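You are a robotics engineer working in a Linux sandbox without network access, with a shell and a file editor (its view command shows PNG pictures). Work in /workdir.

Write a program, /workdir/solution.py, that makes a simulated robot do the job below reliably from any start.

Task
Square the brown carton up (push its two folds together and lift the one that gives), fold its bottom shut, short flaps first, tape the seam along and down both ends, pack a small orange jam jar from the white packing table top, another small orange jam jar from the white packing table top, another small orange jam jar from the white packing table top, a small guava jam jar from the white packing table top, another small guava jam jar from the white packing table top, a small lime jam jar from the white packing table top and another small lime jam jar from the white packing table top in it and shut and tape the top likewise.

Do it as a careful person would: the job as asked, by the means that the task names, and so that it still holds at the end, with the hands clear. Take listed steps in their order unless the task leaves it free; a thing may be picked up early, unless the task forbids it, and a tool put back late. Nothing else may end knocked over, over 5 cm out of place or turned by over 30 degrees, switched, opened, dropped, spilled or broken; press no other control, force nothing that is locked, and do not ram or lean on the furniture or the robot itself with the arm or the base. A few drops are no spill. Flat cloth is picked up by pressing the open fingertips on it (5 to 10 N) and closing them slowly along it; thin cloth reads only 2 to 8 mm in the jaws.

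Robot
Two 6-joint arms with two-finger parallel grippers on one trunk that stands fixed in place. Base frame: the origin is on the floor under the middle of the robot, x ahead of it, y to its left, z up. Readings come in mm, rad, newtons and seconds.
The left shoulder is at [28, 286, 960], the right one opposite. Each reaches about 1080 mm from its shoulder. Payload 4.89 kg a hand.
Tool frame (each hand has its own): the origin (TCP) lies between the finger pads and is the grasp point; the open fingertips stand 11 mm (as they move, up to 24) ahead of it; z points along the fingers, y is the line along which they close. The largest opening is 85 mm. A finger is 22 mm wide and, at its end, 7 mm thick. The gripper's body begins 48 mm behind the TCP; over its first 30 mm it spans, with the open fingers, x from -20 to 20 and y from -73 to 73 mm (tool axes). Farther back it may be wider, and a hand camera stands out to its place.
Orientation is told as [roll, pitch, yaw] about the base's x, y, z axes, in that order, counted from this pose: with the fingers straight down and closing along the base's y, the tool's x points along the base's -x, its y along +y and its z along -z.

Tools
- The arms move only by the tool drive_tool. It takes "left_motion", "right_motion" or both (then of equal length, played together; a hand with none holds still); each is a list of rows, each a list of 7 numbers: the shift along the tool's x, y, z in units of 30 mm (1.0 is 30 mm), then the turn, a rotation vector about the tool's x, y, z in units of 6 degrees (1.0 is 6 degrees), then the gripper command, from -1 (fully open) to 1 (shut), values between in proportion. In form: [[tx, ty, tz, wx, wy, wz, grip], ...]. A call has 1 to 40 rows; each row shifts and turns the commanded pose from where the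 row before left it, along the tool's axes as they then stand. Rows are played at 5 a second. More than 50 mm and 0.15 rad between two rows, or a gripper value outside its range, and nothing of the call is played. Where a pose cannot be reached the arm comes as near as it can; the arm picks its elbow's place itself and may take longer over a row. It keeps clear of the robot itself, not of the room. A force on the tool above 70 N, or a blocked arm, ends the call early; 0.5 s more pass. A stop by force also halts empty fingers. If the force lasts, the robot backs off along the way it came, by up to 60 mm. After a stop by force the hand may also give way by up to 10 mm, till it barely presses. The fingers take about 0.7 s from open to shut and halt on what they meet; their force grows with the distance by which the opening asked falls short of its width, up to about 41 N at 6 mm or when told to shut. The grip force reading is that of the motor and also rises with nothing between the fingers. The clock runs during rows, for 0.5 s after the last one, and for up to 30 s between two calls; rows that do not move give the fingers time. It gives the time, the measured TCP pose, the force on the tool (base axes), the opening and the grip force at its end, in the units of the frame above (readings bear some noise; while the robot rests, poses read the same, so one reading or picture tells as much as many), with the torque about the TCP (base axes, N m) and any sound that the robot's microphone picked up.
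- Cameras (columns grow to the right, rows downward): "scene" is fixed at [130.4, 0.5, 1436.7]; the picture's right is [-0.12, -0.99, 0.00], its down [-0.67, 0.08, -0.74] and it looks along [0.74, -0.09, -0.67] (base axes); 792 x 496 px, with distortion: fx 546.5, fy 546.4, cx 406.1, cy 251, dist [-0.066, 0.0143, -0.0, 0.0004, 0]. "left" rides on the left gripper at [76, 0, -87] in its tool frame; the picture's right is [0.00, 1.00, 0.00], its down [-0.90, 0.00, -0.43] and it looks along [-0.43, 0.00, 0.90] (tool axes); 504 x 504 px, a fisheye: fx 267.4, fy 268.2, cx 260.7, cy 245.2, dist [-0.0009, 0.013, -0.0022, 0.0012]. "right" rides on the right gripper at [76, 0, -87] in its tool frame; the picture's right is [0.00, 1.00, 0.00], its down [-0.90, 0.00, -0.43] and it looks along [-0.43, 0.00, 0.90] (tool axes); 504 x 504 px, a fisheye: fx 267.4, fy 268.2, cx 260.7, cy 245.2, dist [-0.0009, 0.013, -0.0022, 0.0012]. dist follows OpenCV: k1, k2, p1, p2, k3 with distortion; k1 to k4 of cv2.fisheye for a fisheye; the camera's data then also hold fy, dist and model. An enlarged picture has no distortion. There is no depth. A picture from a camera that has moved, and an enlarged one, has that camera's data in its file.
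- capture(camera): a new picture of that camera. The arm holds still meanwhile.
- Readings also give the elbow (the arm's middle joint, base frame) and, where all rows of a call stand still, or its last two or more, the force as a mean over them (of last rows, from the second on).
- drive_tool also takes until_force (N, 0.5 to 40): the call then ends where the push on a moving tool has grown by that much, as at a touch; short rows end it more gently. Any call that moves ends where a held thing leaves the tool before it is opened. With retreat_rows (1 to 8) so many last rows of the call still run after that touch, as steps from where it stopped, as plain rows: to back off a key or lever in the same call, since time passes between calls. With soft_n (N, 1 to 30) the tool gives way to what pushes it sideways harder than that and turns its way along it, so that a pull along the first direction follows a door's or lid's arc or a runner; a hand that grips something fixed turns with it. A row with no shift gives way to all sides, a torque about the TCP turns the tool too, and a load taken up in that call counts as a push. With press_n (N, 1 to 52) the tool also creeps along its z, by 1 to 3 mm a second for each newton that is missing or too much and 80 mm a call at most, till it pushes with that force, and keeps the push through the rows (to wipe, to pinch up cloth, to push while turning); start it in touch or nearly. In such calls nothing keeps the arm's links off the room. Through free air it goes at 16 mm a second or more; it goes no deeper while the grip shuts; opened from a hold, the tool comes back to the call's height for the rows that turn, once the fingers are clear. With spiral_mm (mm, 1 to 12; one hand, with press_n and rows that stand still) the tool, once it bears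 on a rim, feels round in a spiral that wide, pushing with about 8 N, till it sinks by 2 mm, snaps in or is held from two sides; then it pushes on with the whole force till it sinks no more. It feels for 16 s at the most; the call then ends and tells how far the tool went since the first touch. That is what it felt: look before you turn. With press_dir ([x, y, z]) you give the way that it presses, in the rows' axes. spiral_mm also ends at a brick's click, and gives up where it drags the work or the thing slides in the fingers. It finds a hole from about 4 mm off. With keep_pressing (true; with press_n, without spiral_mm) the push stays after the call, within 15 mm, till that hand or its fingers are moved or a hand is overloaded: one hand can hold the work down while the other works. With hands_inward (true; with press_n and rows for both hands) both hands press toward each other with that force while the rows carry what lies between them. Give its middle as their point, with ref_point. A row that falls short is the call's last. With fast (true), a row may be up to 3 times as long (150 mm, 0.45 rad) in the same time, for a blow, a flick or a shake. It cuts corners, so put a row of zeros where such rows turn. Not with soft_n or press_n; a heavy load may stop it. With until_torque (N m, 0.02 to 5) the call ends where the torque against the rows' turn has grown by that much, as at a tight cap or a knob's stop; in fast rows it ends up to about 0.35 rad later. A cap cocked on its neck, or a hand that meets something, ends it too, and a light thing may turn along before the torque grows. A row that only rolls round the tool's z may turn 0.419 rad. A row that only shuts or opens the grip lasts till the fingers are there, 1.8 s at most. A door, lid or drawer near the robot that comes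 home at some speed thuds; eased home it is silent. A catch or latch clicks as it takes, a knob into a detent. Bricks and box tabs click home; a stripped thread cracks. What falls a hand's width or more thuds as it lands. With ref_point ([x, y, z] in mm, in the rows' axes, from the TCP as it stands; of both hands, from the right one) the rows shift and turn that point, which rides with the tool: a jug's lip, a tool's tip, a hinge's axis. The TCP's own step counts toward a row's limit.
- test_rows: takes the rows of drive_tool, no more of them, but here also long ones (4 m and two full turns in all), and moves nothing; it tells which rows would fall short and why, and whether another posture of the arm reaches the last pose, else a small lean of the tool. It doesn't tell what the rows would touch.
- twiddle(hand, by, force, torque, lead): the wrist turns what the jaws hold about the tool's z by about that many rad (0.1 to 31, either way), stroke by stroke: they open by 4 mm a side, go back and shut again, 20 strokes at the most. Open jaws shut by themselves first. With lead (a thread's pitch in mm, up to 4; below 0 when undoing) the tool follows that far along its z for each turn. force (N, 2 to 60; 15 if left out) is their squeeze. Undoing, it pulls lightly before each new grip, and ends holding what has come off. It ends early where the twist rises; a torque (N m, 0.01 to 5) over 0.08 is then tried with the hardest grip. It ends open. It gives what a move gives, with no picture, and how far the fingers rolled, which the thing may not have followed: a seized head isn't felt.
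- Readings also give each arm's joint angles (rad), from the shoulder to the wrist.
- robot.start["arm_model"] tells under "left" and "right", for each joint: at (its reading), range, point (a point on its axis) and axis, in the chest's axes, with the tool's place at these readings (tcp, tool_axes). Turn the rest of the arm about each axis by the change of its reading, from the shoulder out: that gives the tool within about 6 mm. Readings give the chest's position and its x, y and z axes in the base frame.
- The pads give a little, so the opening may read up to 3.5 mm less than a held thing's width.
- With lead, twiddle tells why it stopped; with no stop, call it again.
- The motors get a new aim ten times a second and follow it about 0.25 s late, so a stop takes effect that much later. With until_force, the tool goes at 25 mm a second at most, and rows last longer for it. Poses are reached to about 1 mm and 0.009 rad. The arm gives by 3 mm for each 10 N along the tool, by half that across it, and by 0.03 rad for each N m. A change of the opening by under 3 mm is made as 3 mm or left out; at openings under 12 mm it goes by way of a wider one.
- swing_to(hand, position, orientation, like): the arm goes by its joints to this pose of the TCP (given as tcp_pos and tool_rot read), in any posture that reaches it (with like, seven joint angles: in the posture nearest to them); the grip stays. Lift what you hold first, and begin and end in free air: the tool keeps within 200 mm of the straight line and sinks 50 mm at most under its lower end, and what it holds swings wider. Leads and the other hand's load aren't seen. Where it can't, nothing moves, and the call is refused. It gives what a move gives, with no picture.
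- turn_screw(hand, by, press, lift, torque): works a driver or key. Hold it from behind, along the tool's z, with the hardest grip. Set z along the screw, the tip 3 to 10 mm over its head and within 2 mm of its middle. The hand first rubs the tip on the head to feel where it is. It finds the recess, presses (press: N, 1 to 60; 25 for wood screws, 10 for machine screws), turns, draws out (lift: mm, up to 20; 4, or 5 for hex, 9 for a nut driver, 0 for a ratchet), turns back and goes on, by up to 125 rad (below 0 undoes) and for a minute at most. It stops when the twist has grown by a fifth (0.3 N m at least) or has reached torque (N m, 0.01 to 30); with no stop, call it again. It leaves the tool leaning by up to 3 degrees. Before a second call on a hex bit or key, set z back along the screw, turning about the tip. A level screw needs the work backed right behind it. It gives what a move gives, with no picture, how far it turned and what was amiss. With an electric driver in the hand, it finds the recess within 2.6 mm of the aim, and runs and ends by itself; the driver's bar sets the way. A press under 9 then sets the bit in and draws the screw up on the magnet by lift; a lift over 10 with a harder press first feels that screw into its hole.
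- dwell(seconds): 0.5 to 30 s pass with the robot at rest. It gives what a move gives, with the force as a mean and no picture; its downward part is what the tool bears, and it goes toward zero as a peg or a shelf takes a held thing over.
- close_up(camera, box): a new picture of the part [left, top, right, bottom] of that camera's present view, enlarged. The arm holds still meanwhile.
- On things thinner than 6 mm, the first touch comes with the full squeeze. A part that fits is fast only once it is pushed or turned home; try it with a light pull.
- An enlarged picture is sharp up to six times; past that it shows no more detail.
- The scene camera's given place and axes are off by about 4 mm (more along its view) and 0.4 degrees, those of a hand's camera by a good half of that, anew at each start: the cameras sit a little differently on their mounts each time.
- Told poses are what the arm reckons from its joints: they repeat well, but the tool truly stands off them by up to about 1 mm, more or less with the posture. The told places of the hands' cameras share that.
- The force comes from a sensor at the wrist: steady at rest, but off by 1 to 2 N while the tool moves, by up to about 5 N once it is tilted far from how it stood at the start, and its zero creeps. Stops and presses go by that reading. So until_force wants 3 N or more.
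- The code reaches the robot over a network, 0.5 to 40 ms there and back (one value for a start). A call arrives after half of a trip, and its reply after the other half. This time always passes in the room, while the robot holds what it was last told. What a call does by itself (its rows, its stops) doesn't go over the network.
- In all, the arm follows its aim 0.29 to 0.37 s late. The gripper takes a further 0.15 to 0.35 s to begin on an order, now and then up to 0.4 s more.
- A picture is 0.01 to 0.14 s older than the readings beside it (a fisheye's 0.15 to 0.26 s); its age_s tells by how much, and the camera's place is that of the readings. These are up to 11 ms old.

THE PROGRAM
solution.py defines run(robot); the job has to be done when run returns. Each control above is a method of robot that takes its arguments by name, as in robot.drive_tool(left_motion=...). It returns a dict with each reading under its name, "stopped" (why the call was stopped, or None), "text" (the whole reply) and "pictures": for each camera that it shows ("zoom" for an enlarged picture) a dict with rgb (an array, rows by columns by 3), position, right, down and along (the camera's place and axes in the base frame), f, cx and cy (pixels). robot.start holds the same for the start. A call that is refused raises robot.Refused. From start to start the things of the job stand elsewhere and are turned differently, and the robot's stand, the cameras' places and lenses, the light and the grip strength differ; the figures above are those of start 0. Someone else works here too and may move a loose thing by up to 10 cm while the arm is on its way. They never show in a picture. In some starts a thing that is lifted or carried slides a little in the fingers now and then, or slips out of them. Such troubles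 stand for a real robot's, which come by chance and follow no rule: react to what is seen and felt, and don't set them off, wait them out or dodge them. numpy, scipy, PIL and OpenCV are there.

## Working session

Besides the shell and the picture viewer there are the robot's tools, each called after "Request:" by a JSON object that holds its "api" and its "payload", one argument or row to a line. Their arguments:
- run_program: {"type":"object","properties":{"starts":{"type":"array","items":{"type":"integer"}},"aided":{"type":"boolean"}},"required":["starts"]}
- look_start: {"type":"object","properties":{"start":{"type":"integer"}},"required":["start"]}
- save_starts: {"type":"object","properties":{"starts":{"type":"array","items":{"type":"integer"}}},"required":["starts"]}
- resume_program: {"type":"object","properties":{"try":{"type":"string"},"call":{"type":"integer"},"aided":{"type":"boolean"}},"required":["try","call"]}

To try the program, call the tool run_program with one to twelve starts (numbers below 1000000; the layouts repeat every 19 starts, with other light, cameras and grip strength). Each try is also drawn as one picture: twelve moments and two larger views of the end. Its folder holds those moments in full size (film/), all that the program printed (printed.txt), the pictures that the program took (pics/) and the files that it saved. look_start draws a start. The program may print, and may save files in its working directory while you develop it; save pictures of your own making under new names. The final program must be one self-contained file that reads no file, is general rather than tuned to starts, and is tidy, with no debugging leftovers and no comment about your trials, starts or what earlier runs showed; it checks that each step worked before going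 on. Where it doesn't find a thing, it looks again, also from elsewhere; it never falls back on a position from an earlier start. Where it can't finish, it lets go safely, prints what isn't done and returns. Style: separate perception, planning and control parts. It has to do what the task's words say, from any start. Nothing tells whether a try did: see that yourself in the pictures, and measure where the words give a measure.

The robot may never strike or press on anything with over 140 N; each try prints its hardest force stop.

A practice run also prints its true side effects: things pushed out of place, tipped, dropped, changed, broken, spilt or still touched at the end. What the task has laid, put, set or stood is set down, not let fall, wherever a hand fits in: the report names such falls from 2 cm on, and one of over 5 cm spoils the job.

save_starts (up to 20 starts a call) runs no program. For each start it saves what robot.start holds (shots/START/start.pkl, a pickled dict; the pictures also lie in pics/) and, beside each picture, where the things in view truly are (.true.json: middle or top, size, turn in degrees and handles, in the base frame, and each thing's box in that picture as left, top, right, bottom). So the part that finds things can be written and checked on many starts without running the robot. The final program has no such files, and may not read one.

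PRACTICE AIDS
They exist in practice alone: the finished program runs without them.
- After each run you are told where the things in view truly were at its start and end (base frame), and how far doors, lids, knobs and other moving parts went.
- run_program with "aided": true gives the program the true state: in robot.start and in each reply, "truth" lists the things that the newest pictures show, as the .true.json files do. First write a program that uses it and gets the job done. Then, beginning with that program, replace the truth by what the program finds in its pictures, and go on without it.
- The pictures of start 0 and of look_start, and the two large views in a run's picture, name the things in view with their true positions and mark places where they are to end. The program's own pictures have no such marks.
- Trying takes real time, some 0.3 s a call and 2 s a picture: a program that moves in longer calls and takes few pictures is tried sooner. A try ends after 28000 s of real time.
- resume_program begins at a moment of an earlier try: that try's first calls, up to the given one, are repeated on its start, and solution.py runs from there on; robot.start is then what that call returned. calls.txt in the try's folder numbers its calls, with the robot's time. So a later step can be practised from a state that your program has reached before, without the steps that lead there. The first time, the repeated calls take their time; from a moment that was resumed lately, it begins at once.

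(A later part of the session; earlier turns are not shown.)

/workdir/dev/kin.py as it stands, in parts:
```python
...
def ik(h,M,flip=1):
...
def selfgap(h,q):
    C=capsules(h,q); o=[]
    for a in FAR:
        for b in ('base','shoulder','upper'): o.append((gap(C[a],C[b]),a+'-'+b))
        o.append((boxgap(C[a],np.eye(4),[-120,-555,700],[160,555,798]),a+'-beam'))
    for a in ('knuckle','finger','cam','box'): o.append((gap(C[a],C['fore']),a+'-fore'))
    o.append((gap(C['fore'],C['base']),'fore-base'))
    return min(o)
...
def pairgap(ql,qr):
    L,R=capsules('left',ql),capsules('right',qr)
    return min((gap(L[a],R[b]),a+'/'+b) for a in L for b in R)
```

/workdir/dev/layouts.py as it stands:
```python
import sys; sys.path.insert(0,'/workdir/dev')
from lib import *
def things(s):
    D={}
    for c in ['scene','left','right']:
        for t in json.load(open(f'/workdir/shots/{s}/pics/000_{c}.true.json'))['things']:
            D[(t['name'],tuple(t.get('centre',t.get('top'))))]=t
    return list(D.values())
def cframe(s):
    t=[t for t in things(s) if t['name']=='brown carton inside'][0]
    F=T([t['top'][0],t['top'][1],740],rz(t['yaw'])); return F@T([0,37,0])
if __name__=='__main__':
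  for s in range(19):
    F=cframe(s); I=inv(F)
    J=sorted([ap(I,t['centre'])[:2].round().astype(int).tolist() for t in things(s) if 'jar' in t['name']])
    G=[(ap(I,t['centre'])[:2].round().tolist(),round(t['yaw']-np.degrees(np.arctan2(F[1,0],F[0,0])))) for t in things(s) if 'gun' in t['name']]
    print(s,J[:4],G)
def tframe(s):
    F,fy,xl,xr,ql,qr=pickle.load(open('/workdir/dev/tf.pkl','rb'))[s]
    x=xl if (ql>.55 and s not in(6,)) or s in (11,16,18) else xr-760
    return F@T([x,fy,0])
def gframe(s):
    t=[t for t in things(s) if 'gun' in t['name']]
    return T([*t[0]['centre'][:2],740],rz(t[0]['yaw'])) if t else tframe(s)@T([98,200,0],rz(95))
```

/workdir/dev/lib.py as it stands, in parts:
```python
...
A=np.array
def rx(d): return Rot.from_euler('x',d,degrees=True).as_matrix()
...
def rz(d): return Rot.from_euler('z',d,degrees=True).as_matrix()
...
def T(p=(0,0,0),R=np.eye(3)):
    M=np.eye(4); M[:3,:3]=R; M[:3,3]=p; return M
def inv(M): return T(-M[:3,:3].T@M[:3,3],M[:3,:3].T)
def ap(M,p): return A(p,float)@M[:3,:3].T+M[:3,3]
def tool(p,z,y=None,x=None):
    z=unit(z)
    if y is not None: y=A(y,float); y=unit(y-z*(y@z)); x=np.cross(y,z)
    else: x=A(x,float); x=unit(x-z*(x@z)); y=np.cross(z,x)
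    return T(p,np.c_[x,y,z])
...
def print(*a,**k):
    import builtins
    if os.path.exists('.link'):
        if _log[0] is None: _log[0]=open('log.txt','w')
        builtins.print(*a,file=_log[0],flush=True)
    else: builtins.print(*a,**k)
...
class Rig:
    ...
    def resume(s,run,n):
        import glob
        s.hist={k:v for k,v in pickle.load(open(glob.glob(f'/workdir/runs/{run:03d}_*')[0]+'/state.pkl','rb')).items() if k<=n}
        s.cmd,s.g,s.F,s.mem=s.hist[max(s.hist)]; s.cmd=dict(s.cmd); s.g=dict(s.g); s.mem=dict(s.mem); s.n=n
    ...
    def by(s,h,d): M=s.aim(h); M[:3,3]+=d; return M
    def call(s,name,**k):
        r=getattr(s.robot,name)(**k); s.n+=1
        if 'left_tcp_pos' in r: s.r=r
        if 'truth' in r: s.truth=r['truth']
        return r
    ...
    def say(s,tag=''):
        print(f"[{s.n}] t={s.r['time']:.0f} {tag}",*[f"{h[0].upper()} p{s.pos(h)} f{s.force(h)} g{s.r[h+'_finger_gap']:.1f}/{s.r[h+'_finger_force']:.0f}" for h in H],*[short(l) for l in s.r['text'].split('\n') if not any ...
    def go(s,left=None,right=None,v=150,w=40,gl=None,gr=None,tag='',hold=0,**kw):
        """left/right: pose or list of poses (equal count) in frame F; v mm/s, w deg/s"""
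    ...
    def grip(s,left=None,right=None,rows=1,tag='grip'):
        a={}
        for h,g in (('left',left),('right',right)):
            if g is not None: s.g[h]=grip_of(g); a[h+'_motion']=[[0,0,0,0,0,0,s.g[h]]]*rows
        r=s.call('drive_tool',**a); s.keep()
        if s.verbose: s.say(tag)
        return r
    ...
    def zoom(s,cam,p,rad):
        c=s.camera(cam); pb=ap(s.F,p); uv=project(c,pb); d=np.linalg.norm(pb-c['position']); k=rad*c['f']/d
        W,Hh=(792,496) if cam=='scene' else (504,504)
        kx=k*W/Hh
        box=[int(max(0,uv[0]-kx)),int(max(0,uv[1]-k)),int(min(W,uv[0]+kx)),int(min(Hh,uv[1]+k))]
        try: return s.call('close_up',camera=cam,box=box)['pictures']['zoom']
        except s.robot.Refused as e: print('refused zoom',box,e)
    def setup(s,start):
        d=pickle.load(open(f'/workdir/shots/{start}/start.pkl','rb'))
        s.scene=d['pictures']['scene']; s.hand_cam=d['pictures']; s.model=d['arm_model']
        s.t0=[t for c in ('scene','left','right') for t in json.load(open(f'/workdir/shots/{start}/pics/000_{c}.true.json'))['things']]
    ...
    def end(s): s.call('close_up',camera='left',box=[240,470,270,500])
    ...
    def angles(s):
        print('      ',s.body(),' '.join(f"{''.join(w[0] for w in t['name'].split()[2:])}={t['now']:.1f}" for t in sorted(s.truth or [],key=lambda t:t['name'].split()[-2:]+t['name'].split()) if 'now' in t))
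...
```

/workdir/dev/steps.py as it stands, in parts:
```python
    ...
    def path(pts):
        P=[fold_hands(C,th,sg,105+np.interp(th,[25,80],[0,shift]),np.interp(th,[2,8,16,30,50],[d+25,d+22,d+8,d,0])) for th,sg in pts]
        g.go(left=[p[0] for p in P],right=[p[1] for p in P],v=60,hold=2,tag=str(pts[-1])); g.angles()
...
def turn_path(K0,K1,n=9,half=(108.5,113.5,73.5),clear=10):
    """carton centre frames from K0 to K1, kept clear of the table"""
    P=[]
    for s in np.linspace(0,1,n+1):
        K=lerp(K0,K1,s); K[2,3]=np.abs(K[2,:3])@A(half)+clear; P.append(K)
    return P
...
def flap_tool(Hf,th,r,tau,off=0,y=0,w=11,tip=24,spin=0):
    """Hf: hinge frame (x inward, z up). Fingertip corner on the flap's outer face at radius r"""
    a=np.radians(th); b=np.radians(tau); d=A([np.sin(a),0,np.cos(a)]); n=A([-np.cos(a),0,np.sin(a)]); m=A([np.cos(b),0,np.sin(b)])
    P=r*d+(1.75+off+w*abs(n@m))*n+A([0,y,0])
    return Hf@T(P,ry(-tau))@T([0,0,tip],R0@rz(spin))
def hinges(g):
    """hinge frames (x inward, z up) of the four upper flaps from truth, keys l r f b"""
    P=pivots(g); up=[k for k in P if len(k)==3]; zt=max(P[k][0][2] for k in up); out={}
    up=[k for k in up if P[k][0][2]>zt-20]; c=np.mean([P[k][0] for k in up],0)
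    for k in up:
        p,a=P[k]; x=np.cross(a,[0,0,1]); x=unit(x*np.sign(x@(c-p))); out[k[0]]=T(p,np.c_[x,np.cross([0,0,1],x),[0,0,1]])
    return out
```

View /workdir/view/m.png

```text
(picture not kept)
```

```bash
cd /workdir
cat > solution.py <<'E'
import sys,time; sys.path.insert(0,'/workdir/dev')
from steps import *
def run(robot):
    g=Rig(robot); g.setup(12); g.resume(12,49)
    def look(): g.zoom('scene',[365,163,150],150); g.angles()
    look(); Hs=hinges(g)
    f=lambda a,b,n=6,r=50:dict(left=[flap_tool(Hs['l'],t,r,25) for t in np.linspace(a[0],b[0],n)],right=[flap_tool(Hs['r'],t,r,25) for t in np.linspace(a[1],b[1],n)])
    lo=(55,55); hi=(108,134)
    for d in (0,0,0,10,30,60):
        g.go(**f(lo,hi),v=80,hold=2); g.angles()
        while d>0: g.call('dwell',seconds=min(30,d)); d-=30; g.say()
        g.go(**f(hi,lo),v=80,hold=2); g.angles()
    g.call('dwell',seconds=10); g.angles()
    g.end()
E

```

```text
(no output)
```

Request:
{"api": "resume_program", "payload": {
  "try": "012_start12",
  "call": 49,
  "aided": true
}}

```text
start 12: the program ran to its end; ended at 239 s after 19 calls; force stops 0; side effects: none; picture: runs/014_start12/film.png
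truly, at the start (base frame, mm): brown carton middle [582.0, 14.0, 742.0], turned -35.0 degrees; small orange jam jar middle [832.0, -280.0, 766.0], turned -36.0 degrees; brown carton inside top [560.0, -16.0, 813.0], turned -35.0 degrees; small orange jam jar middle [811.0, -145.0, 766.0], turned -53.0 degrees; small orange jam jar middle [767.0, -218.0, 766.0], turned -56.0 degrees; small guava jam jar middle [903.0, -209.0, 766.0], turned -46.0 degrees; small guava jam jar middle [848.0, -90.0, 766.0], turned -47.0 degrees; small lime jam jar middle [899.0, -42.0, 766.0], turned -34.0 degrees; small lime jam jar middle [975.0, -122.0, 766.0], turned -31.0 degrees; brown carton back bottom flap middle [650.0, -131.0, 751.0], turned to 0.0 degrees (shut 90.0, open 0.0); red tape gun middle [492.0, 234.0, 769.0], turned 50.0 degrees; brown carton left top flap middle [596.0, 96.0, 748.0], turned to 0.0 degrees (shut 90.0, open 0.0); brown carton front top flap middle [627.0, 78.0, 742.0], turned to 0.0 degrees (shut 90.0, open 0.0); brown carton left wall middle [553.0, 34.0, 748.0], turned to 2.0 degrees (shut 90.0, open 0.0); brown carton back wall middle [696.0, -67.0, 751.0], turned to 178.0 degrees (shut 90.0, open 0.0); brown carton front bottom flap middle [536.0, -50.0, 742.0], turned to 0.0 degrees (shut 90.0, open 0.0)
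truly, at the end (base frame, mm): brown carton middle [614.0, -37.0, 854.0], turned -34.0 degrees; small orange jam jar middle [832.0, -280.0, 766.0], turned -36.0 degrees; brown carton inside top [654.0, 23.0, 891.0], turned -34.0 degrees; small orange jam jar middle [811.0, -145.0, 766.0], turned -53.0 degrees; small orange jam jar middle [767.0, -218.0, 766.0], turned -56.0 degrees; small guava jam jar middle [903.0, -209.0, 766.0], turned -46.0 degrees; small guava jam jar middle [848.0, -90.0, 766.0], turned -47.0 degrees; small lime jam jar middle [899.0, -42.0, 766.0], turned -34.0 degrees; small lime jam jar middle [975.0, -122.0, 766.0], turned -31.0 degrees; brown carton left bottom flap middle [594.0, 61.0, 906.0], turned to 68.6 degrees (shut 90.0, open 0.0); brown carton right bottom flap middle [717.0, -18.0, 900.0], turned to 78.9 degrees (shut 90.0, open 0.0); brown carton left wall middle [568.0, 81.0, 854.0], turned to 87.3 degrees (shut 90.0, open 0.0); brown carton right wall middle [745.0, -38.0, 854.0], turned to 87.3 degrees (shut 90.0, open 0.0); brown carton back bottom flap middle [699.0, 80.0, 933.0], turned to -1.4 degrees (shut 90.0, open 0.0); brown carton front bottom flap middle [613.0, -37.0, 933.0], turned to -1.4 degrees (shut 90.0, open 0.0); brown carton back wall middle [699.0, 79.0, 854.0], turned to 92.7 degrees (shut 90.0, open 0.0)
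truly, parts that move: brown carton back bottom flap turns from 90 (shut) to 0 (open) degrees: 0 at the start, -1.5 to 0 on the way, -1.4 at the end; brown carton left top flap turns from 90 (shut) to 0 (open) degrees: 0 at the start, 0 to 0 on the way, 0 at the end; brown carton front top flap turns from 90 (shut) to 0 (open) degrees: 0 at the start, 0 to 0 on the way, 0 at the end; brown carton left wall turns from 90 (shut) to 0 (open) degrees: 2 at the start, 2 to 87.3 on the way, 87.3 at the end; brown carton back wall turns from 90 (shut) to 0 (open) degrees: 178 at the start, 92.7 to 178 on the way, 92.7 at the end; brown carton front bottom flap turns from 90 (shut) to 0 (open) degrees: 0 at the start, -1.5 to 0 on the way, -1.4 at the end; brown carton right bottom flap turns from 90 (shut) to 0 (open) degrees: 66.2 at the start, 66.2 to 133.4 on the way, 78.9 at the end; brown carton left bottom flap turns from 90 (shut) to 0 (open) degrees: 68.6 at the start, 68.6 to 108.4 on the way, 68.6 at the end
```

```bash
cd /workdir && ./lg 36
```

```text
/workdir/runs/014_start12
       c[369.9  92.2 114. ] yaw11 tilt90 bw=92.8 bbf=-1.5 fbf=-1.5 lbf=68.6 rbf=66.2 lw=87.2 rw=87.2
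[51] t=102  L p[292.2 148.4 169.1] f[-0.2  0.5  1.7] g0.0/30 R p[430.2 179.  150.3] f[-1.4 -0.   3.4] g0.0/30
       c[369.9  92.2 114. ] yaw11 tilt90 bw=92.8 bbf=-1.5 fbf=-1.5 lbf=107.6 rbf=133.4 lw=87.2 rw=87.2
[52] t=104  L p[280.6 146.6 206.5] f[ 0.7  0.4 -1.9] g0.0/32 R p[436.7 180.2 207. ] f[-0.1  0.8  0.3] g0.0/29
       c[370.6  92.9 114. ] yaw11 tilt90 bw=92.8 bbf=-1.5 fbf=-1.5 lbf=68.6 rbf=71.8 lw=87.2 rw=87.2
[53] t=106  L p[292.2 148.5 169.6] f[-0.4  0.2  1.6] g0.0/30 R p[430.7 179.  150.9] f[-1.1  1.7  3.9] g0.0/29
       c[370.6  92.9 114. ] yaw11 tilt90 bw=92.8 bbf=-1.5 fbf=-1.5 lbf=107.5 rbf=132.1 lw=87.2 rw=87.2
[54] t=109  L p[281.2 147.  206.6] f[ 0.4  0.1 -1.2] g0.0/32 R p[436.  179.6 207. ] f[-0.8  1.3  0.2] g0.0/29
       c[370.6  92.9 114. ] yaw11 tilt90 bw=92.8 bbf=-1.5 fbf=-1.5 lbf=68.6 rbf=74.3 lw=87.2 rw=87.2
[55] t=111  L p[291.9 148.5 169.6] f[0.4 0.2 1.4] g0.0/30 R p[430.9 179.1 150.5] f[-1.6  2.1  4. ] g0.0/30
       c[370.6  92.9 114. ] yaw11 tilt90 bw=92.7 bbf=-1.5 fbf=-1.5 lbf=107.9 rbf=132.3 lw=87.3 rw=87.3
[56] t=113  L p[281.1 146.2 206.8] f[ 1.3  0.5 -1.9] g0.0/32 R p[436.2 179.7 207.7] f[-0.4  1.1  0.3] g0.0/29
       c[372.   92.9 114. ] yaw11 tilt90 bw=92.7 bbf=-1.5 fbf=-1.5 lbf=68.6 rbf=76.0 lw=87.3 rw=87.3
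[57] t=115  L p[292.1 148.8 170. ] f[-0.   0.1  1.3] g0.0/30 R p[430.5 179.2 150.5] f[-0.6  0.7  3.3] g0.0/30
       c[372.   92.9 114. ] yaw11 tilt90 bw=92.8 bbf=-1.5 fbf=-1.5 lbf=107.7 rbf=131.3 lw=87.2 rw=87.2
[58] t=126  L p[292.1 148.8 170. ] f[0.1 0.2 1.1] g0.0/30 R p[430.5 179.1 150.5] f[-1.2  1.3  3.5] g0.0/30
[59] t=128  L p[280.6 147.  206.9] f[ 0.7 -0.3 -1.7] g0.0/32 R p[436.1 179.6 207.6] f[-0.4  1.2  0.3] g0.0/29
       c[372.   92.9 114. ] yaw11 tilt90 bw=92.8 bbf=-1.5 fbf=-1.5 lbf=68.6 rbf=78.4 lw=87.2 rw=87.2
[60] t=130  L p[292.  148.5 170. ] f[-0.3  0.6  1.6] g0.0/30 R p[430.6 179.  150. ] f[-0.9  0.5  4.2] g0.0/30
       c[372.   92.9 114. ] yaw11 tilt90 bw=92.8 bbf=-1.5 fbf=-1.5 lbf=107.9 rbf=131.8 lw=87.2 rw=87.2
[61] t=161  L p[292.1 148.4 170. ] f[0.1 0.4 1.5] g0.0/30 R p[430.7 179.  149.9] f[-1.3  0.6  3.4] g0.0/30
[62] t=163  L p[281.  146.8 206.6] f[ 0.3  0.4 -2.1] g0.0/32 R p[436.  179.2 207.5] f[-0.2  0.6  0.4] g0.0/29
       c[372.   92.9 114. ] yaw11 tilt90 bw=92.8 bbf=-1.5 fbf=-1.4 lbf=68.6 rbf=78.9 lw=87.2 rw=87.2
[63] t=165  L p[292.1 148.3 169.5] f[-0.1 -0.   1.2] g0.0/30 R p[430.9 179.  150.3] f[-1.1  0.8  2.7] g0.0/30
       c[372.   92.9 114. ] yaw11 tilt90 bw=92.8 bbf=-1.5 fbf=-1.4 lbf=108.4 rbf=131.7 lw=87.2 rw=87.2
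[64] t=196  L p[292.2 148.4 169.5] f[0.  0.  1.1] g0.0/30 R p[430.9 179.  150.4] f[-0.9  0.9  2.9] g0.0/30
[65] t=226  L p[292.3 148.3 169.5] f[0.1 0.3 1.1] g0.0/30 R p[430.9 179.  150.4] f[-0.8  0.4  2.7] g0.0/30
[66] t=228  L p[281.2 146.3 206.4] f[ 0.4  0.2 -1.8] g0.0/32 R p[436.6 179.9 207.7] f[0.4 1.2 0.9] g0.0/28
       c[373.5  92.9 114. ] yaw11 tilt90 bw=92.7 bbf=-1.4 fbf=-1.4 lbf=68.6 rbf=78.9 lw=87.3 rw=87.3
       c[373.5  92.9 114. ] yaw11 tilt90 bw=92.7 bbf=-1.4 fbf=-1.4 lbf=68.6 rbf=78.9 lw=87.3 rw=87.3
```

```bash
cd /workdir
cat >> dev/steps.py <<'E'
def frame_from_truth(g):
    Hs=hinges(g); L=[Hs[k] for k in 'fb' if k in Hs]
    t=[t for t in g.truth if t['name']=='brown carton inside'][0]; c=ap(inv(g.F),t['top']); yaw=t['yaw']-np.degrees(np.arctan2(g.F[1,0],g.F[0,0]))
    if len(L)==2: c=(L[0][:3,3]+L[1][:3,3])/2
    return T([c[0],c[1],L[0][2,3]-4],rz(yaw%180))
def hinge(K,side):
    yaw,d,z={'near':(0,106.75,0),'far':(180,106.75,0),'right':(90,71.75,4),'left':(-90,71.75,4)}[side]
    return K@T([0,0,z],rz(yaw))@T([-d,0,0])
def open_tool(Hf,th,r,tau,off=0,y=0,spin=90):
    M=flap_tool(Hf,th,r,tau,off,y,w=3.5,tip=11,spin=spin); M[:3,3]+=46*Hf[:3,:3]@A([np.cos(np.radians(tau)),0,np.sin(np.radians(tau))]); return M
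def close_paths(K):
    N,Fa,Rr,Lf=[hinge(K,s) for s in('near','far','right','left')]; I=np.interp
    a=lambda th,tau,off=0:open_tool(N,th,I(th,[50,90],[55,60.5]),tau,off,-20,90)
    b=lambda th,off=0:flap_tool(Fa,th,I(th,[40,90],[53,47]),I(th,[0,90],[15,40]),off)
    bl=lambda th,off=0:flap_tool(Lf,th,I(th,[40,90],[58,48]),I(th,[0,90],[15,42]),off,-50)
    ar=lambda th,off=0:open_tool(Rr,th,I(th,[20,90],[55,26]),I(th,[0,90],[10,0]),off,-55,-90)
    return a,b,bl,ar
def close_flaps(g,K,look):
    a,b,bl,ar=close_paths(K); up=T([0,0,70])
    g.go(left=up@b(0,25),right=up@a(0,25,25),gl=0,gr=85,v=200,w=60)
    g.go(left=b(0,25),right=a(0,25,25)); 
    th=range(0,51,10); g.go(left=[b(t) for t in th],right=[a(t,25) for t in th],v=50,hold=1); look()
    th=range(60,101,10); g.go(left=[b(t) for t in th],right=[a(t,25) for t in th],v=50,hold=1); look()
    g.go(right=[a(97,t) for t in (15,7,0)],v=50,hold=1,tag='bridged')
    g.go(left=[b(70),T([0,0,100])@b(70)],v=100); look()
    g.go(left=[up@bl(0,25),bl(0,25)],v=200,w=60)
    g.go(left=[bl(t) for t in range(0,51,10)],v=50,hold=1); look()
    g.go(left=[bl(t) for t in range(60,91,10)]+[bl(90,-2)],v=50,hold=1); look()
    g.go(right=[g.by('right',[0,0,110]),up@ar(0,25),ar(0,25)],v=200,w=60); g.angles()
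    g.go(right=[ar(t) for t in range(0,51,10)],v=50,hold=1); look()
    g.go(right=[ar(t) for t in range(60,91,10)]+[ar(90,-3)],v=50,hold=1); look()
    g.go(left=g.by('left',[-60,0,100])); look()
E
cat > dev/chk.py <<'E'
from steps import *
F=tframe(12)
K=T([360,130,153],rz(90)); a,b,bl,ar=close_paths(K)
def c(n,l,r):
    ql,qr=ik('left',F@l),ik('right',F@r); print(n,np.round(ql,2),np.round(qr,2),[(round(x[0]),x[1]) for x in(selfgap('left',ql),selfgap('right',qr),pairgap(ql,qr))],l[:3,0],r[:3,0])
c('s0',b(0,25),a(0,25,25)); c('s1',b(100),a(100,25)); c('s2',b(100),a(97,0)); c('l0',bl(0,25),a(97,0)); c('l1',bl(90),a(97,0)); c('r0',bl(90),ar(0,25)); c('r1',bl(90),ar(90))
K0=T([362,145,73.5]); K1=T([360,130,113.5],rz(83)@rx(-90))
z=A([0,np.sin(np.radians(55)),-np.cos(np.radians(55))])
G=tool([-106.75,-92,-15],z,y=[1,0,0])
for K in turn_path(K0,K1,3):
    q=ik('left',F@K@G); print(np.round(q,2),selfgap('left',q),(K@G)[:3,0])
E
cd dev && python3 chk.py
```

```text
s0 [ 0.2  0.7  1.   1.6  1.4 -2.2] [0.3 0.2 2.  2.5 1.4 1.1] [(160, 'cam-fore'), (160, 'box-fore'), (191, 'box/knuckle')] [ 0.   1.  -0.3] [-1.  0. -0.]
s1 [ 0.2  0.8  1.1  1.4  1.  -2.3] [0.3 0.5 1.8 2.6 1.4 1.2] [(188, 'cam-fore'), (155, 'box-fore'), (46, 'finger/finger')] [ 0.   0.8 -0.6] [-1.  0. -0.]
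s2 [ 0.2  0.8  1.1  1.4  1.  -2.3] [0.4 0.6 1.4 2.  1.6 1.2] [(188, 'cam-fore'), (139, 'box-fore'), (24, 'finger/knuckle')] [ 0.   0.8 -0.6] [-1.  0.  0.]
l0 [ 0.4  0.2  1.9  2.3  1.5 -0.3] [0.4 0.6 1.4 2.  1.6 1.2] [(126, 'cam-fore'), (139, 'box-fore'), (35, 'knuckle/cam')] [-1.   0.  -0.3] [-1.  0.  0.]
l1 [ 0.4  0.4  2.1  3.2  1.3 -0.3] [0.4 0.6 1.4 2.  1.6 1.2] [(143, 'cam-fore'), (139, 'box-fore'), (-5, 'knuckle/cam')] [-0.7  0.  -0.7] [-1.  0.  0.]
r0 [ 0.4  0.4  2.1  3.2  1.3 -0.3] [0.3 0.7 1.  1.6 1.4 2.7] [(143, 'cam-fore'), (141, 'box-fore'), (104, 'knuckle/knuckle')] [-0.7  0.  -0.7] [ 0.  1. -0.]
r1 [ 0.4  0.4  2.1  3.2  1.3 -0.3] [0.5 0.7 1.2 1.9 1.6 2.8] [(143, 'cam-fore'), (129, 'box-fore'), (40, 'knuckle/knuckle')] [-0.7  0.  -0.7] [0. 1. 0.]
[ 0.8  0.7  1.8  2.5  2.5 -1.5] (np.float64(39.32086461099449), 'cam-fore') [0.  0.6 0.8]
[ 0.8  0.5  1.6  2.2  2.1 -1.1] (np.float64(46.250929351461195), 'cam-fore') [-0.5  0.8  0.4]
[ 0.7  0.4  1.7  2.4  1.7 -0.7] (np.float64(91.11317852146149), 'cam-fore') [-0.8  0.6 -0.1]
[ 0.5  0.4  1.9  2.8  1.4 -0.3] (np.float64(139.1919299580123), 'cam-fore') [-0.8  0.1 -0.6]
```

```bash
cd /workdir && sed -i 's/tau,off,-20,90)/tau,off,-20,-90)/; s/off,-55,-90)/off,-55,90)/' dev/steps.py && (cd dev && python3 chk.py | head -7) && cat > solution.py <<'E'
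import sys,time; sys.path.insert(0,'/workdir/dev')
from steps import *
def run(robot):
    g=Rig(robot); g.setup(12); g.resume(11,27)
    K0=T([365.7,144.5,73.5]); K1=T([360,130,113.5],rz(83)@rx(-90))
    z=A([0,np.sin(np.radians(55)),-np.cos(np.radians(55))]); G=tool([-106.75,-92,-15],z,y=[1,0,0])
    g.go(right=g.by('right',[60,-60,120]))
    g.go(left=[K@G for K in turn_path(K0,K1)],v=100,w=35,tag='turned')
    g.go(left=K1@G,v=20,tag='down'); g.grip(left=40)
    g.go(left=K1@G@T([0,0,-100]))
    def look(): g.zoom('scene',[360,130,150],170); g.angles()
    look(); K=frame_from_truth(g); print(K); g.mem['K']=K
    close_flaps(g,K,look)
    g.end()
E
```

```text
s0 [ 0.2  0.7  1.   1.6  1.4 -2.2] [ 0.3  0.2  2.   2.5  1.4 -2. ] [(160, 'cam-fore'), (156, 'cam-fore'), (191, 'box/knuckle')] [ 0.   1.  -0.3] [ 1. -0. -0.]
s1 [ 0.2  0.8  1.1  1.4  1.  -2.3] [ 0.3  0.5  1.8  2.6  1.4 -2. ] [(188, 'cam-fore'), (151, 'cam-fore'), (46, 'finger/finger')] [ 0.   0.8 -0.6] [ 1. -0. -0.]
s2 [ 0.2  0.8  1.1  1.4  1.  -2.3] [ 0.4  0.6  1.4  2.   1.6 -1.9] [(188, 'cam-fore'), (135, 'cam-fore'), (24, 'finger/knuckle')] [ 0.   0.8 -0.6] [ 1. -0.  0.]
l0 [ 0.4  0.2  1.9  2.3  1.5 -0.3] [ 0.4  0.6  1.4  2.   1.6 -1.9] [(126, 'cam-fore'), (135, 'cam-fore'), (52, 'box/w2')] [-1.   0.  -0.3] [ 1. -0.  0.]
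l1 [ 0.4  0.4  2.1  3.2  1.3 -0.3] [ 0.4  0.6  1.4  2.   1.6 -1.9] [(143, 'cam-fore'), (135, 'cam-fore'), (23, 'knuckle/box')] [-0.7  0.  -0.7] [ 1. -0.  0.]
r0 [ 0.4  0.4  2.1  3.2  1.3 -0.3] [ 0.3  0.7  1.   1.6  1.4 -0.5] [(143, 'cam-fore'), (129, 'cam-fore'), (104, 'knuckle/knuckle')] [-0.7  0.  -0.7] [-0. -1. -0.]
r1 [ 0.4  0.4  2.1  3.2  1.3 -0.3] [ 0.5  0.7  1.2  1.9  1.6 -0.3] [(143, 'cam-fore'), (118, 'cam-fore'), (36, 'box/cam')] [-0.7  0.  -0.7] [-0. -1.  0.]
```

Request:
{"api": "resume_program", "payload": {
  "try": "011_start12",
  "call": 27,
  "aided": true
}}

```text
start 12: the program ran to its end; ended at 97 s after 28 calls; force stops 0; side effects: parcel right bottom is still touched; parcel back bottom is still touched; picture: runs/015_start12/film.png
truly, at the start (base frame, mm): brown carton middle [582.0, 14.0, 742.0], turned -35.0 degrees; small orange jam jar middle [832.0, -280.0, 766.0], turned -36.0 degrees; brown carton inside top [560.0, -16.0, 813.0], turned -35.0 degrees; small orange jam jar middle [811.0, -145.0, 766.0], turned -53.0 degrees; small orange jam jar middle [767.0, -218.0, 766.0], turned -56.0 degrees; small guava jam jar middle [903.0, -209.0, 766.0], turned -46.0 degrees; small guava jam jar middle [848.0, -90.0, 766.0], turned -47.0 degrees; small lime jam jar middle [899.0, -42.0, 766.0], turned -34.0 degrees; small lime jam jar middle [975.0, -122.0, 766.0], turned -31.0 degrees; brown carton back bottom flap middle [650.0, -131.0, 751.0], turned to 0.0 degrees (shut 90.0, open 0.0); red tape gun middle [492.0, 234.0, 769.0], turned 50.0 degrees; brown carton left top flap middle [596.0, 96.0, 748.0], turned to 0.0 degrees (shut 90.0, open 0.0); brown carton front top flap middle [627.0, 78.0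, 742.0], turned to 0.0 degrees (shut 90.0, open 0.0); brown carton left wall middle [553.0, 34.0, 748.0], turned to 2.0 degrees (shut 90.0, open 0.0); brown carton back wall middle [696.0, -67.0, 751.0], turned to 178.0 degrees (shut 90.0, open 0.0); brown carton front bottom flap middle [536.0, -50.0, 742.0], turned to 0.0 degrees (shut 90.0, open 0.0)
truly, at the end (base frame, mm): brown carton middle [748.0, -75.0, 854.0], turned 57.0 degrees; small orange jam jar middle [832.0, -280.0, 766.0], turned -36.0 degrees; brown carton inside top [687.0, -35.0, 889.0], turned 57.0 degrees; small orange jam jar middle [811.0, -145.0, 766.0], turned -53.0 degrees; small orange jam jar middle [767.0, -218.0, 766.0], turned -56.0 degrees; small guava jam jar middle [903.0, -209.0, 766.0], turned -46.0 degrees; small guava jam jar middle [848.0, -90.0, 766.0], turned -47.0 degrees; small lime jam jar middle [975.0, -122.0, 766.0], turned -31.0 degrees; brown carton back bottom flap middle [628.0, 4.0, 929.0], turned to 5.0 degrees (shut 90.0, open 0.0); brown carton right bottom flap middle [727.0, 27.0, 903.0], turned to 69.7 degrees (shut 90.0, open 0.0); brown carton back wall middle [628.0, 4.0, 850.0], turned to 90.2 degrees (shut 90.0, open 0.0); brown carton front bottom flap middle [745.0, -73.0, 933.0], turned to 0.8 degrees (shut 90.0, open 0.0); brown carton left bottom flap middle [644.0, -100.0, 912.0], turned to 54.5 degrees (shut 90.0, open 0.0); brown carton back top flap middle [618.0, 10.0, 773.0], turned to -22.8 degrees (shut 90.0, open 0.0); brown carton right top flap middle [749.0, 54.0, 777.0], turned to -2.4 degrees (shut 90.0, open 0.0); brown carton left wall middle [629.0, -125.0, 852.0], turned to 89.8 degrees (shut 90.0, open 0.0)
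truly, parts that move: brown carton back bottom flap turns from 90 (shut) to 0 (open) degrees: 0 at the start, 0 to 13.1 on the way, 5 at the end; brown carton left top flap turns from 90 (shut) to 0 (open) degrees: 0 at the start, 0 to 0 on the way, 0 at the end; brown carton front top flap turns from 90 (shut) to 0 (open) degrees: 0 at the start, -0.4 to 2.2 on the way, 2.2 at the end; brown carton left wall turns from 90 (shut) to 0 (open) degrees: 2 at the start, 2 to 135 on the way, 89.8 at the end; brown carton back wall turns from 90 (shut) to 0 (open) degrees: 178 at the start, 45 to 178 on the way, 90.2 at the end; brown carton front bottom flap turns from 90 (shut) to 0 (open) degrees: 0 at the start, 0 to 3.6 on the way, 0.8 at the end; brown carton left bottom flap turns from 90 (shut) to 0 (open) degrees: 0 at the start, -2.7 to 96.5 on the way, 54.5 at the end; brown carton back top flap turns from 90 (shut) to 0 (open) degrees: 0 at the start, -22.8 to 1.2 on the way, -22.8 at the end
```

```bash
cd /workdir && ./lg 46; ./mz 3 500 -10:-1
```

```text
/workdir/runs/015_start12
[28] t=53  L p[256.7  53.1  59.4] f[-0.8  2.2  1.1] g3.5/35 R p[578.8  89.9 371.6] f[-0.8  0.1 -0.3] g30.4/0
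[29] t=57 turned L p[359.8  21.7 217. ] f[ 0.1  0.  -2.6] g3.5/36 R p[578.7  90.2 371.3] f[-0.4 -0.4 -0.9] g30.4/0
[30] t=58 down L p[359.8  21.7 207. ] f[-0.1  0.1  0.1] g3.5/35 R p[578.7  90.2 371.3] f[-0.3 -0.1 -0.8] g30.4/0
[31] t=60 grip L p[359.7  21.6 205.7] f[-0.1  0.6 -2.3] g40.0/0 R p[578.7  90.2 371.3] f[-0.6 -0.6 -0.5] g30.4/0
[32] t=61  L p[302.   29.1 287.7] f[ 0.6  0.4 -2.8] g40.0/0 R p[578.7  90.3 371.2] f[-0.6 -0.1 -0.6] g30.4/0
       c[427.9 120.5 114. ] yaw84 tilt90 bw=91.5 bbf=0.0 fbf=0.0 lbf=-0.0 rbf=-0.0 lw=88.5 ltf=0.0
[[  0.1  -1.    0.  356.1]
 [  1.    0.1   0.  129.3]
 [  0.    0.    1.  153. ]
 [  0.    0.    0.    1. ]]
[34] t=66  L p[370.4 279.1 299.5] f[ 0.4 -0.8 -0.1] g0.0/32 R p[365.5  28.3 308.3] f[-0.6  0.2  0. ] g85.1/0
[35] t=67  L p[370.3 279.  230.2] f[ 0.2 -0.5  0. ] g0.0/33 R p[365.5  28.3 238.2] f[-1.2  0.1 -0.1] g85.1/0
[36] t=71  L p[363.1 211.2 212.7] f[0.8 1.3 1.9] g0.0/30 R p[372.5  97.7 221.5] f[-0.6 -3.1  2.4] g85.1/0
       c[427.2 124.  114. ] yaw85 tilt90 bw=89.3 bbf=0.0 fbf=0.0 lbf=47.0 rbf=48.5 lw=90.7 rw=90.7
[38] t=73  L p[362.4 203.6 175.4] f[ 0.9 -1.2  2.8] g0.0/30 R p[375.3 118.2 178.6] f[-0.6 -1.3  2.7] g85.1/0
       c[427.9 126.1 114. ] yaw85 tilt90 bw=89.6 bbf=0.0 fbf=0.0 lbf=96.5 rbf=96.4 lw=90.4 rw=90.4
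[40] t=75 bridged L p[362.2 203.6 175.1] f[ 0.8 -2.1  2.6] g0.0/30 R p[375.9 127.3 160.1] f[0.2 0.4 1.9] g85.1/0
[41] t=77  L p[362.4 204.1 294.3] f[ 1.  -1.7 -1.6] g0.0/33 R p[376.  127.3 161.9] f[-0.1  0.6  4.1] g85.6/1
       c[427.9 126.1 114. ] yaw85 tilt90 bw=90.3 bbf=0.0 fbf=0.0 lbf=94.2 rbf=93.5 lw=89.7 ftf=-0.4
[43] t=80  L p[233.9  91.5 238.5] f[ 0.4 -0.1 -0.6] g0.0/32 R p[375.9 127.  161.8] f[-0.4 -0.8  3.7] g85.6/1
[44] t=84  L p[304.7  83.9 219.7] f[-4.2  0.4  2.8] g0.0/33 R p[376.6 127.2 162.2] f[1.8 0.1 4.3] g85.1/0
       c[456.2 137.4 114. ] yaw95 tilt90 bw=92.8 bbf=13.1 fbf=0.0 lbf=94.1 rbf=93.4 lw=87.2 btf=-1.5
[46] t=86  L p[308.7  83.1 183.3] f[-2.4 -0.3 -1.1] g0.0/32 R p[376.5 127.2 162.2] f[0.8 0.5 4.2] g85.1/1
       c[468.2 146.6 114. ] yaw100 tilt90 bw=92.8 bbf=4.5 fbf=0.0 lbf=94.1 rbf=93.3 lw=87.2 btf=-2.8
[48] t=90  L p[308.3  82.9 182.5] f[-2.8 -0.8 -3. ] g0.0/32 R p[423.  178.5 239.5] f[ 4.5 -1.8 15.5] g85.1/0
       c[467.5 151.6 114. ] yaw99 tilt90 bw=91.0 bbf=1.8 fbf=3.6 lbf=54.5 rbf=54.1 lw=89.0 btf=-0.3
[49] t=93  L p[308.8  83.1 182.9] f[-0.3 -0.1 -3.1] g0.0/32 R p[359.1 185.5 225.4] f[ 0.4 -3.3 41.6] g84.5/0
       c[469.6 153.7 114. ] yaw102 tilt90 bw=92.7 bbf=1.1 fbf=0.8 lbf=54.4 rbf=54.0 lw=87.3 rw=87.3
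[51] t=95  L p[308.4  83.1 183. ] f[ 0.4  0.  -3.1] g0.0/32 R p[359.1 190.  197.7] f[-8.3  8.1 53.3] g73.3/0
       c[494.4 161.5 114. ] yaw102 tilt92 bw=90.0 bbf=4.7 fbf=0.8 lbf=54.5 rbf=68.9 lw=90.0 rw=90.0
[53] t=97  L p[248.9  84.6 282.1] f[ 0.6 -0.1 -3.2] g0.0/32 R p[359.2 189.8 197.1] f[-7.8  7.1 52.9] g72.8/0
       c[495.1 160.8 114. ] yaw102 tilt92 bw=90.2 bbf=5.0 fbf=0.8 lbf=54.5 rbf=69.7 rw=89.8 btf=-22.8
['043_zoom.png', '048_zoom.png', '051_zoom.png', '054_zoom.png', '058_zoom.png', '061_zoom.png', '065_zoom.png', '067_zoom.png', '069_zoom.png']
```

View /workdir/view/m.png

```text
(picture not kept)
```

```bash
cd /workdir
cat > solution.py <<'E'
import sys,time; sys.path.insert(0,'/workdir/dev')
from steps import *
def run(robot):
    g=Rig(robot); g.setup(12); g.resume(15,41)
    def look(): g.zoom('scene',[360,130,150],170); g.angles()
    look(); K=frame_from_truth(g); print(K); g.mem['K']=K
    Lf=hinge(K,'left'); I=np.interp; up=T([0,0,70])
    g.go(right=g.by('right',[0,0,-8]),v=30,hold=2); g.angles()
    bl=lambda th,off=0:flap_tool(Lf,th,I(th,[0,30,90],[67,59,42]),I(th,[0,90],[20,45]),off,0)
    g.go(left=[up@bl(0,25),bl(0,25)],v=200,w=60)
    for t in (0,6,12,18,25,35,45,60,75,90):
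        g.go(left=[bl(t)],v=30,hold=2); g.angles()
    look()
    g.end()
E
```

```text
(no output)
```

Request:
{"api": "resume_program", "payload": {
  "try": "015_start12",
  "call": 41,
  "aided": true
}}

```text
start 12: the program ran to its end; ended at 97 s after 15 calls; force stops 0; side effects: parcel left bottom is still touched; parcel back bottom is still touched; parcel right bottom is still touched; picture: runs/016_start12/film.png
truly, at the start (base frame, mm): brown carton middle [582.0, 14.0, 742.0], turned -35.0 degrees; small orange jam jar middle [832.0, -280.0, 766.0], turned -36.0 degrees; brown carton inside top [560.0, -16.0, 813.0], turned -35.0 degrees; small orange jam jar middle [811.0, -145.0, 766.0], turned -53.0 degrees; small orange jam jar middle [767.0, -218.0, 766.0], turned -56.0 degrees; small guava jam jar middle [903.0, -209.0, 766.0], turned -46.0 degrees; small guava jam jar middle [848.0, -90.0, 766.0], turned -47.0 degrees; small lime jam jar middle [899.0, -42.0, 766.0], turned -34.0 degrees; small lime jam jar middle [975.0, -122.0, 766.0], turned -31.0 degrees; brown carton back bottom flap middle [650.0, -131.0, 751.0], turned to 0.0 degrees (shut 90.0, open 0.0); red tape gun middle [492.0, 234.0, 769.0], turned 50.0 degrees; brown carton left top flap middle [596.0, 96.0, 748.0], turned to 0.0 degrees (shut 90.0, open 0.0); brown carton front top flap middle [627.0, 78.0, 742.0], turned to 0.0 degrees (shut 90.0, open 0.0); brown carton left wall middle [553.0, 34.0, 748.0], turned to 2.0 degrees (shut 90.0, open 0.0); brown carton back wall middle [696.0, -67.0, 751.0], turned to 178.0 degrees (shut 90.0, open 0.0); brown carton front bottom flap middle [536.0, -50.0, 742.0], turned to 0.0 degrees (shut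 90.0, open 0.0)
truly, at the end (base frame, mm): brown carton middle [676.0, -52.0, 854.0], turned 40.0 degrees; small orange jam jar middle [832.0, -280.0, 766.0], turned -36.0 degrees; brown carton inside top [630.0, 3.0, 891.0], turned 40.0 degrees; small orange jam jar middle [811.0, -145.0, 766.0], turned -53.0 degrees; small orange jam jar middle [767.0, -218.0, 766.0], turned -56.0 degrees; small guava jam jar middle [903.0, -209.0, 766.0], turned -46.0 degrees; small guava jam jar middle [848.0, -90.0, 766.0], turned -47.0 degrees; small lime jam jar middle [899.0, -42.0, 766.0], turned -34.0 degrees; small lime jam jar middle [975.0, -122.0, 766.0], turned -31.0 degrees; brown carton back bottom flap middle [607.0, 31.0, 902.0], turned to 82.9 degrees (shut 90.0, open 0.0); brown carton front bottom flap middle [676.0, -52.0, 933.0], turned to 0.0 degrees (shut 90.0, open 0.0); brown carton left bottom flap middle [575.0, -44.0, 886.0], turned to 102.0 degrees (shut 90.0, open 0.0); brown carton back wall middle [584.0, 58.0, 854.0], turned to 90.4 degrees (shut 90.0, open 0.0); brown carton right bottom flap middle [685.0, 49.0, 886.0], turned to 100.9 degrees (shut 90.0, open 0.0); brown carton left wall middle [548.0, -66.0, 854.0], turned to 89.6 degrees (shut 90.0, open 0.0); brown carton front top flap middle [676.0, -52.0, 775.0], turned to -0.0 degrees (shut 90.0, open 0.0)
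truly, parts that move: brown carton back bottom flap turns from 90 (shut) to 0 (open) degrees: 0 at the start, 0 to 82.9 on the way, 82.9 at the end; brown carton left top flap turns from 90 (shut) to 0 (open) degrees: 0 at the start, 0 to 0 on the way, 0 at the end; brown carton front top flap turns from 90 (shut) to 0 (open) degrees: 0 at the start, 0 to 0 on the way, -0 at the end; brown carton left wall turns from 90 (shut) to 0 (open) degrees: 2 at the start, 2 to 90.7 on the way, 89.6 at the end; brown carton back wall turns from 90 (shut) to 0 (open) degrees: 178 at the start, 89.3 to 178 on the way, 90.4 at the end; brown carton front bottom flap turns from 90 (shut) to 0 (open) degrees: 0 at the start, 0 to 0 on the way, 0 at the end; brown carton left bottom flap turns from 90 (shut) to 0 (open) degrees: 1.1 at the start, -2.7 to 102.1 on the way, 102 at the end; brown carton right wall turns from 90 (shut) to 0 (open) degrees: 90 at the start, 88.5 to 90.7 on the way, 89.6 at the end
```

```bash
cd /workdir && ./lg 46; ./mz 2 500 -3:-1
```

```text
/workdir/runs/016_start12
       c[427.9 126.1 114. ] yaw85 tilt90 bw=90.3 bbf=0.0 fbf=0.0 lbf=94.2 rbf=93.6 lw=89.7 rw=89.7
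[[  0.1  -1.    0.  356.1]
 [  1.    0.1   0.  132.1]
 [  0.    0.    1.  153. ]
 [  0.    0.    0.    1. ]]
[43] t=78  L p[362.2 204.3 294.5] f[ 0.9 -1.8 -1.3] g0.0/32 R p[376.1 127.8 154.2] f[-0.6 -0.4  5.2] g85.1/0
       c[427.9 126.1 114. ] yaw85 tilt90 bw=90.3 bbf=0.0 fbf=0.0 lbf=101.5 rbf=100.5 lw=89.7 rw=89.7
[44] t=82  L p[237.3 142.5 247.4] f[ 0.5 -0.2 -1.1] g0.0/32 R p[376.3 127.7 153.7] f[-0.5 -0.9  4.6] g85.1/1
[45] t=84  L p[262.4 139.9 246.7] f[ 0.1  0.1 -0.9] g0.0/32 R p[376.3 127.7 153.7] f[-0.1 -0.3  3.8] g85.1/0
       c[427.9 126.1 114. ] yaw85 tilt90 bw=90.4 bbf=0.0 fbf=0.0 lbf=102.0 rbf=101.0 lw=89.6 rw=89.6
[46] t=85  L p[268.8 139.7 246.8] f[-0.9  0.4  0.4] g0.0/30 R p[376.4 127.8 153.7] f[ 0.2 -0.2  3.9] g85.1/1
       c[427.9 126.1 114. ] yaw85 tilt90 bw=90.4 bbf=2.8 fbf=0.0 lbf=102.0 rbf=101.0 lw=89.6 rw=89.6
[47] t=87  L p[274.7 139.  245.8] f[-2.5  1.1  1.8] g0.0/30 R p[376.7 127.7 153.7] f[ 1.4 -0.6  4. ] g85.1/1
       c[428.6 125.4 114. ] yaw85 tilt90 bw=90.4 bbf=7.7 fbf=0.0 lbf=102.0 rbf=101.0 lw=89.6 rw=89.6
[48] t=88  L p[281.5 138.8 243.9] f[-3.3  0.9  4.4] g0.0/30 R p[376.7 127.7 153.9] f[ 1.8 -0.5  3.6] g85.1/0
       c[429.3 126.1 114. ] yaw85 tilt90 bw=90.4 bbf=13.0 fbf=0.0 lbf=102.1 rbf=101.0 lw=89.6 rw=89.6
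[49] t=90  L p[289.3 138.  241. ] f[-2.7  0.8  6.1] g0.0/30 R p[376.6 127.7 153.9] f[1.4 0.  3.6] g85.1/1
       c[429.3 126.1 114. ] yaw85 tilt90 bw=90.4 bbf=19.7 fbf=0.0 lbf=102.1 rbf=101.0 lw=89.6 rw=89.6
[50] t=91  L p[297.9 137.  231.4] f[-2.5  0.8  2.5] g0.0/30 R p[376.4 127.7 153.9] f[ 1.3 -0.6  4. ] g85.1/1
       c[429.3 126.1 114. ] yaw85 tilt90 bw=90.4 bbf=30.9 fbf=0.0 lbf=102.0 rbf=101.0 lw=89.6 rw=89.6
[51] t=93  L p[304.7 136.2 222.4] f[-2.1  0.2  3.8] g0.0/30 R p[376.4 127.7 153.9] f[ 1.1 -0.4  3.7] g85.1/1
       c[429.3 126.1 114. ] yaw85 tilt90 bw=90.4 bbf=40.3 fbf=0.0 lbf=102.0 rbf=101.0 lw=89.6 rw=89.6
[52] t=94  L p[310.1 135.5 208.2] f[-1.7  0.7  3.5] g0.0/30 R p[376.4 127.7 153.9] f[ 0.8 -0.3  4. ] g85.1/0
       c[429.3 126.1 114. ] yaw85 tilt90 bw=90.4 bbf=52.5 fbf=0.0 lbf=102.0 rbf=101.0 lw=89.6 rw=89.6
[53] t=96  L p[310.  136.2 198.7] f[0.4 0.  6.4] g0.0/30 R p[376.  127.7 153.9] f[ 0.1 -0.1  3.8] g85.1/1
       c[428.6 125.4 114. ] yaw85 tilt90 bw=90.4 bbf=65.6 fbf=0.0 lbf=102.0 rbf=100.9 lw=89.6 rw=89.6
[54] t=97  L p[308.5 136.  187.5] f[ 3.  -1.2  5.9] g0.0/29 R p[375.4 127.7 153.7] f[-2.1 -0.1  3.9] g85.1/0
       c[427.9 126.1 114. ] yaw85 tilt90 bw=90.4 bbf=82.9 fbf=0.0 lbf=102.0 rbf=100.9 lw=89.6 rw=89.6
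       c[427.9 126.1 114. ] yaw85 tilt90 bw=90.4 bbf=82.9 fbf=0.0 lbf=102.0 rbf=100.9 lw=89.6 rw=89.6
['056_zoom.png', '073_zoom.png']
```

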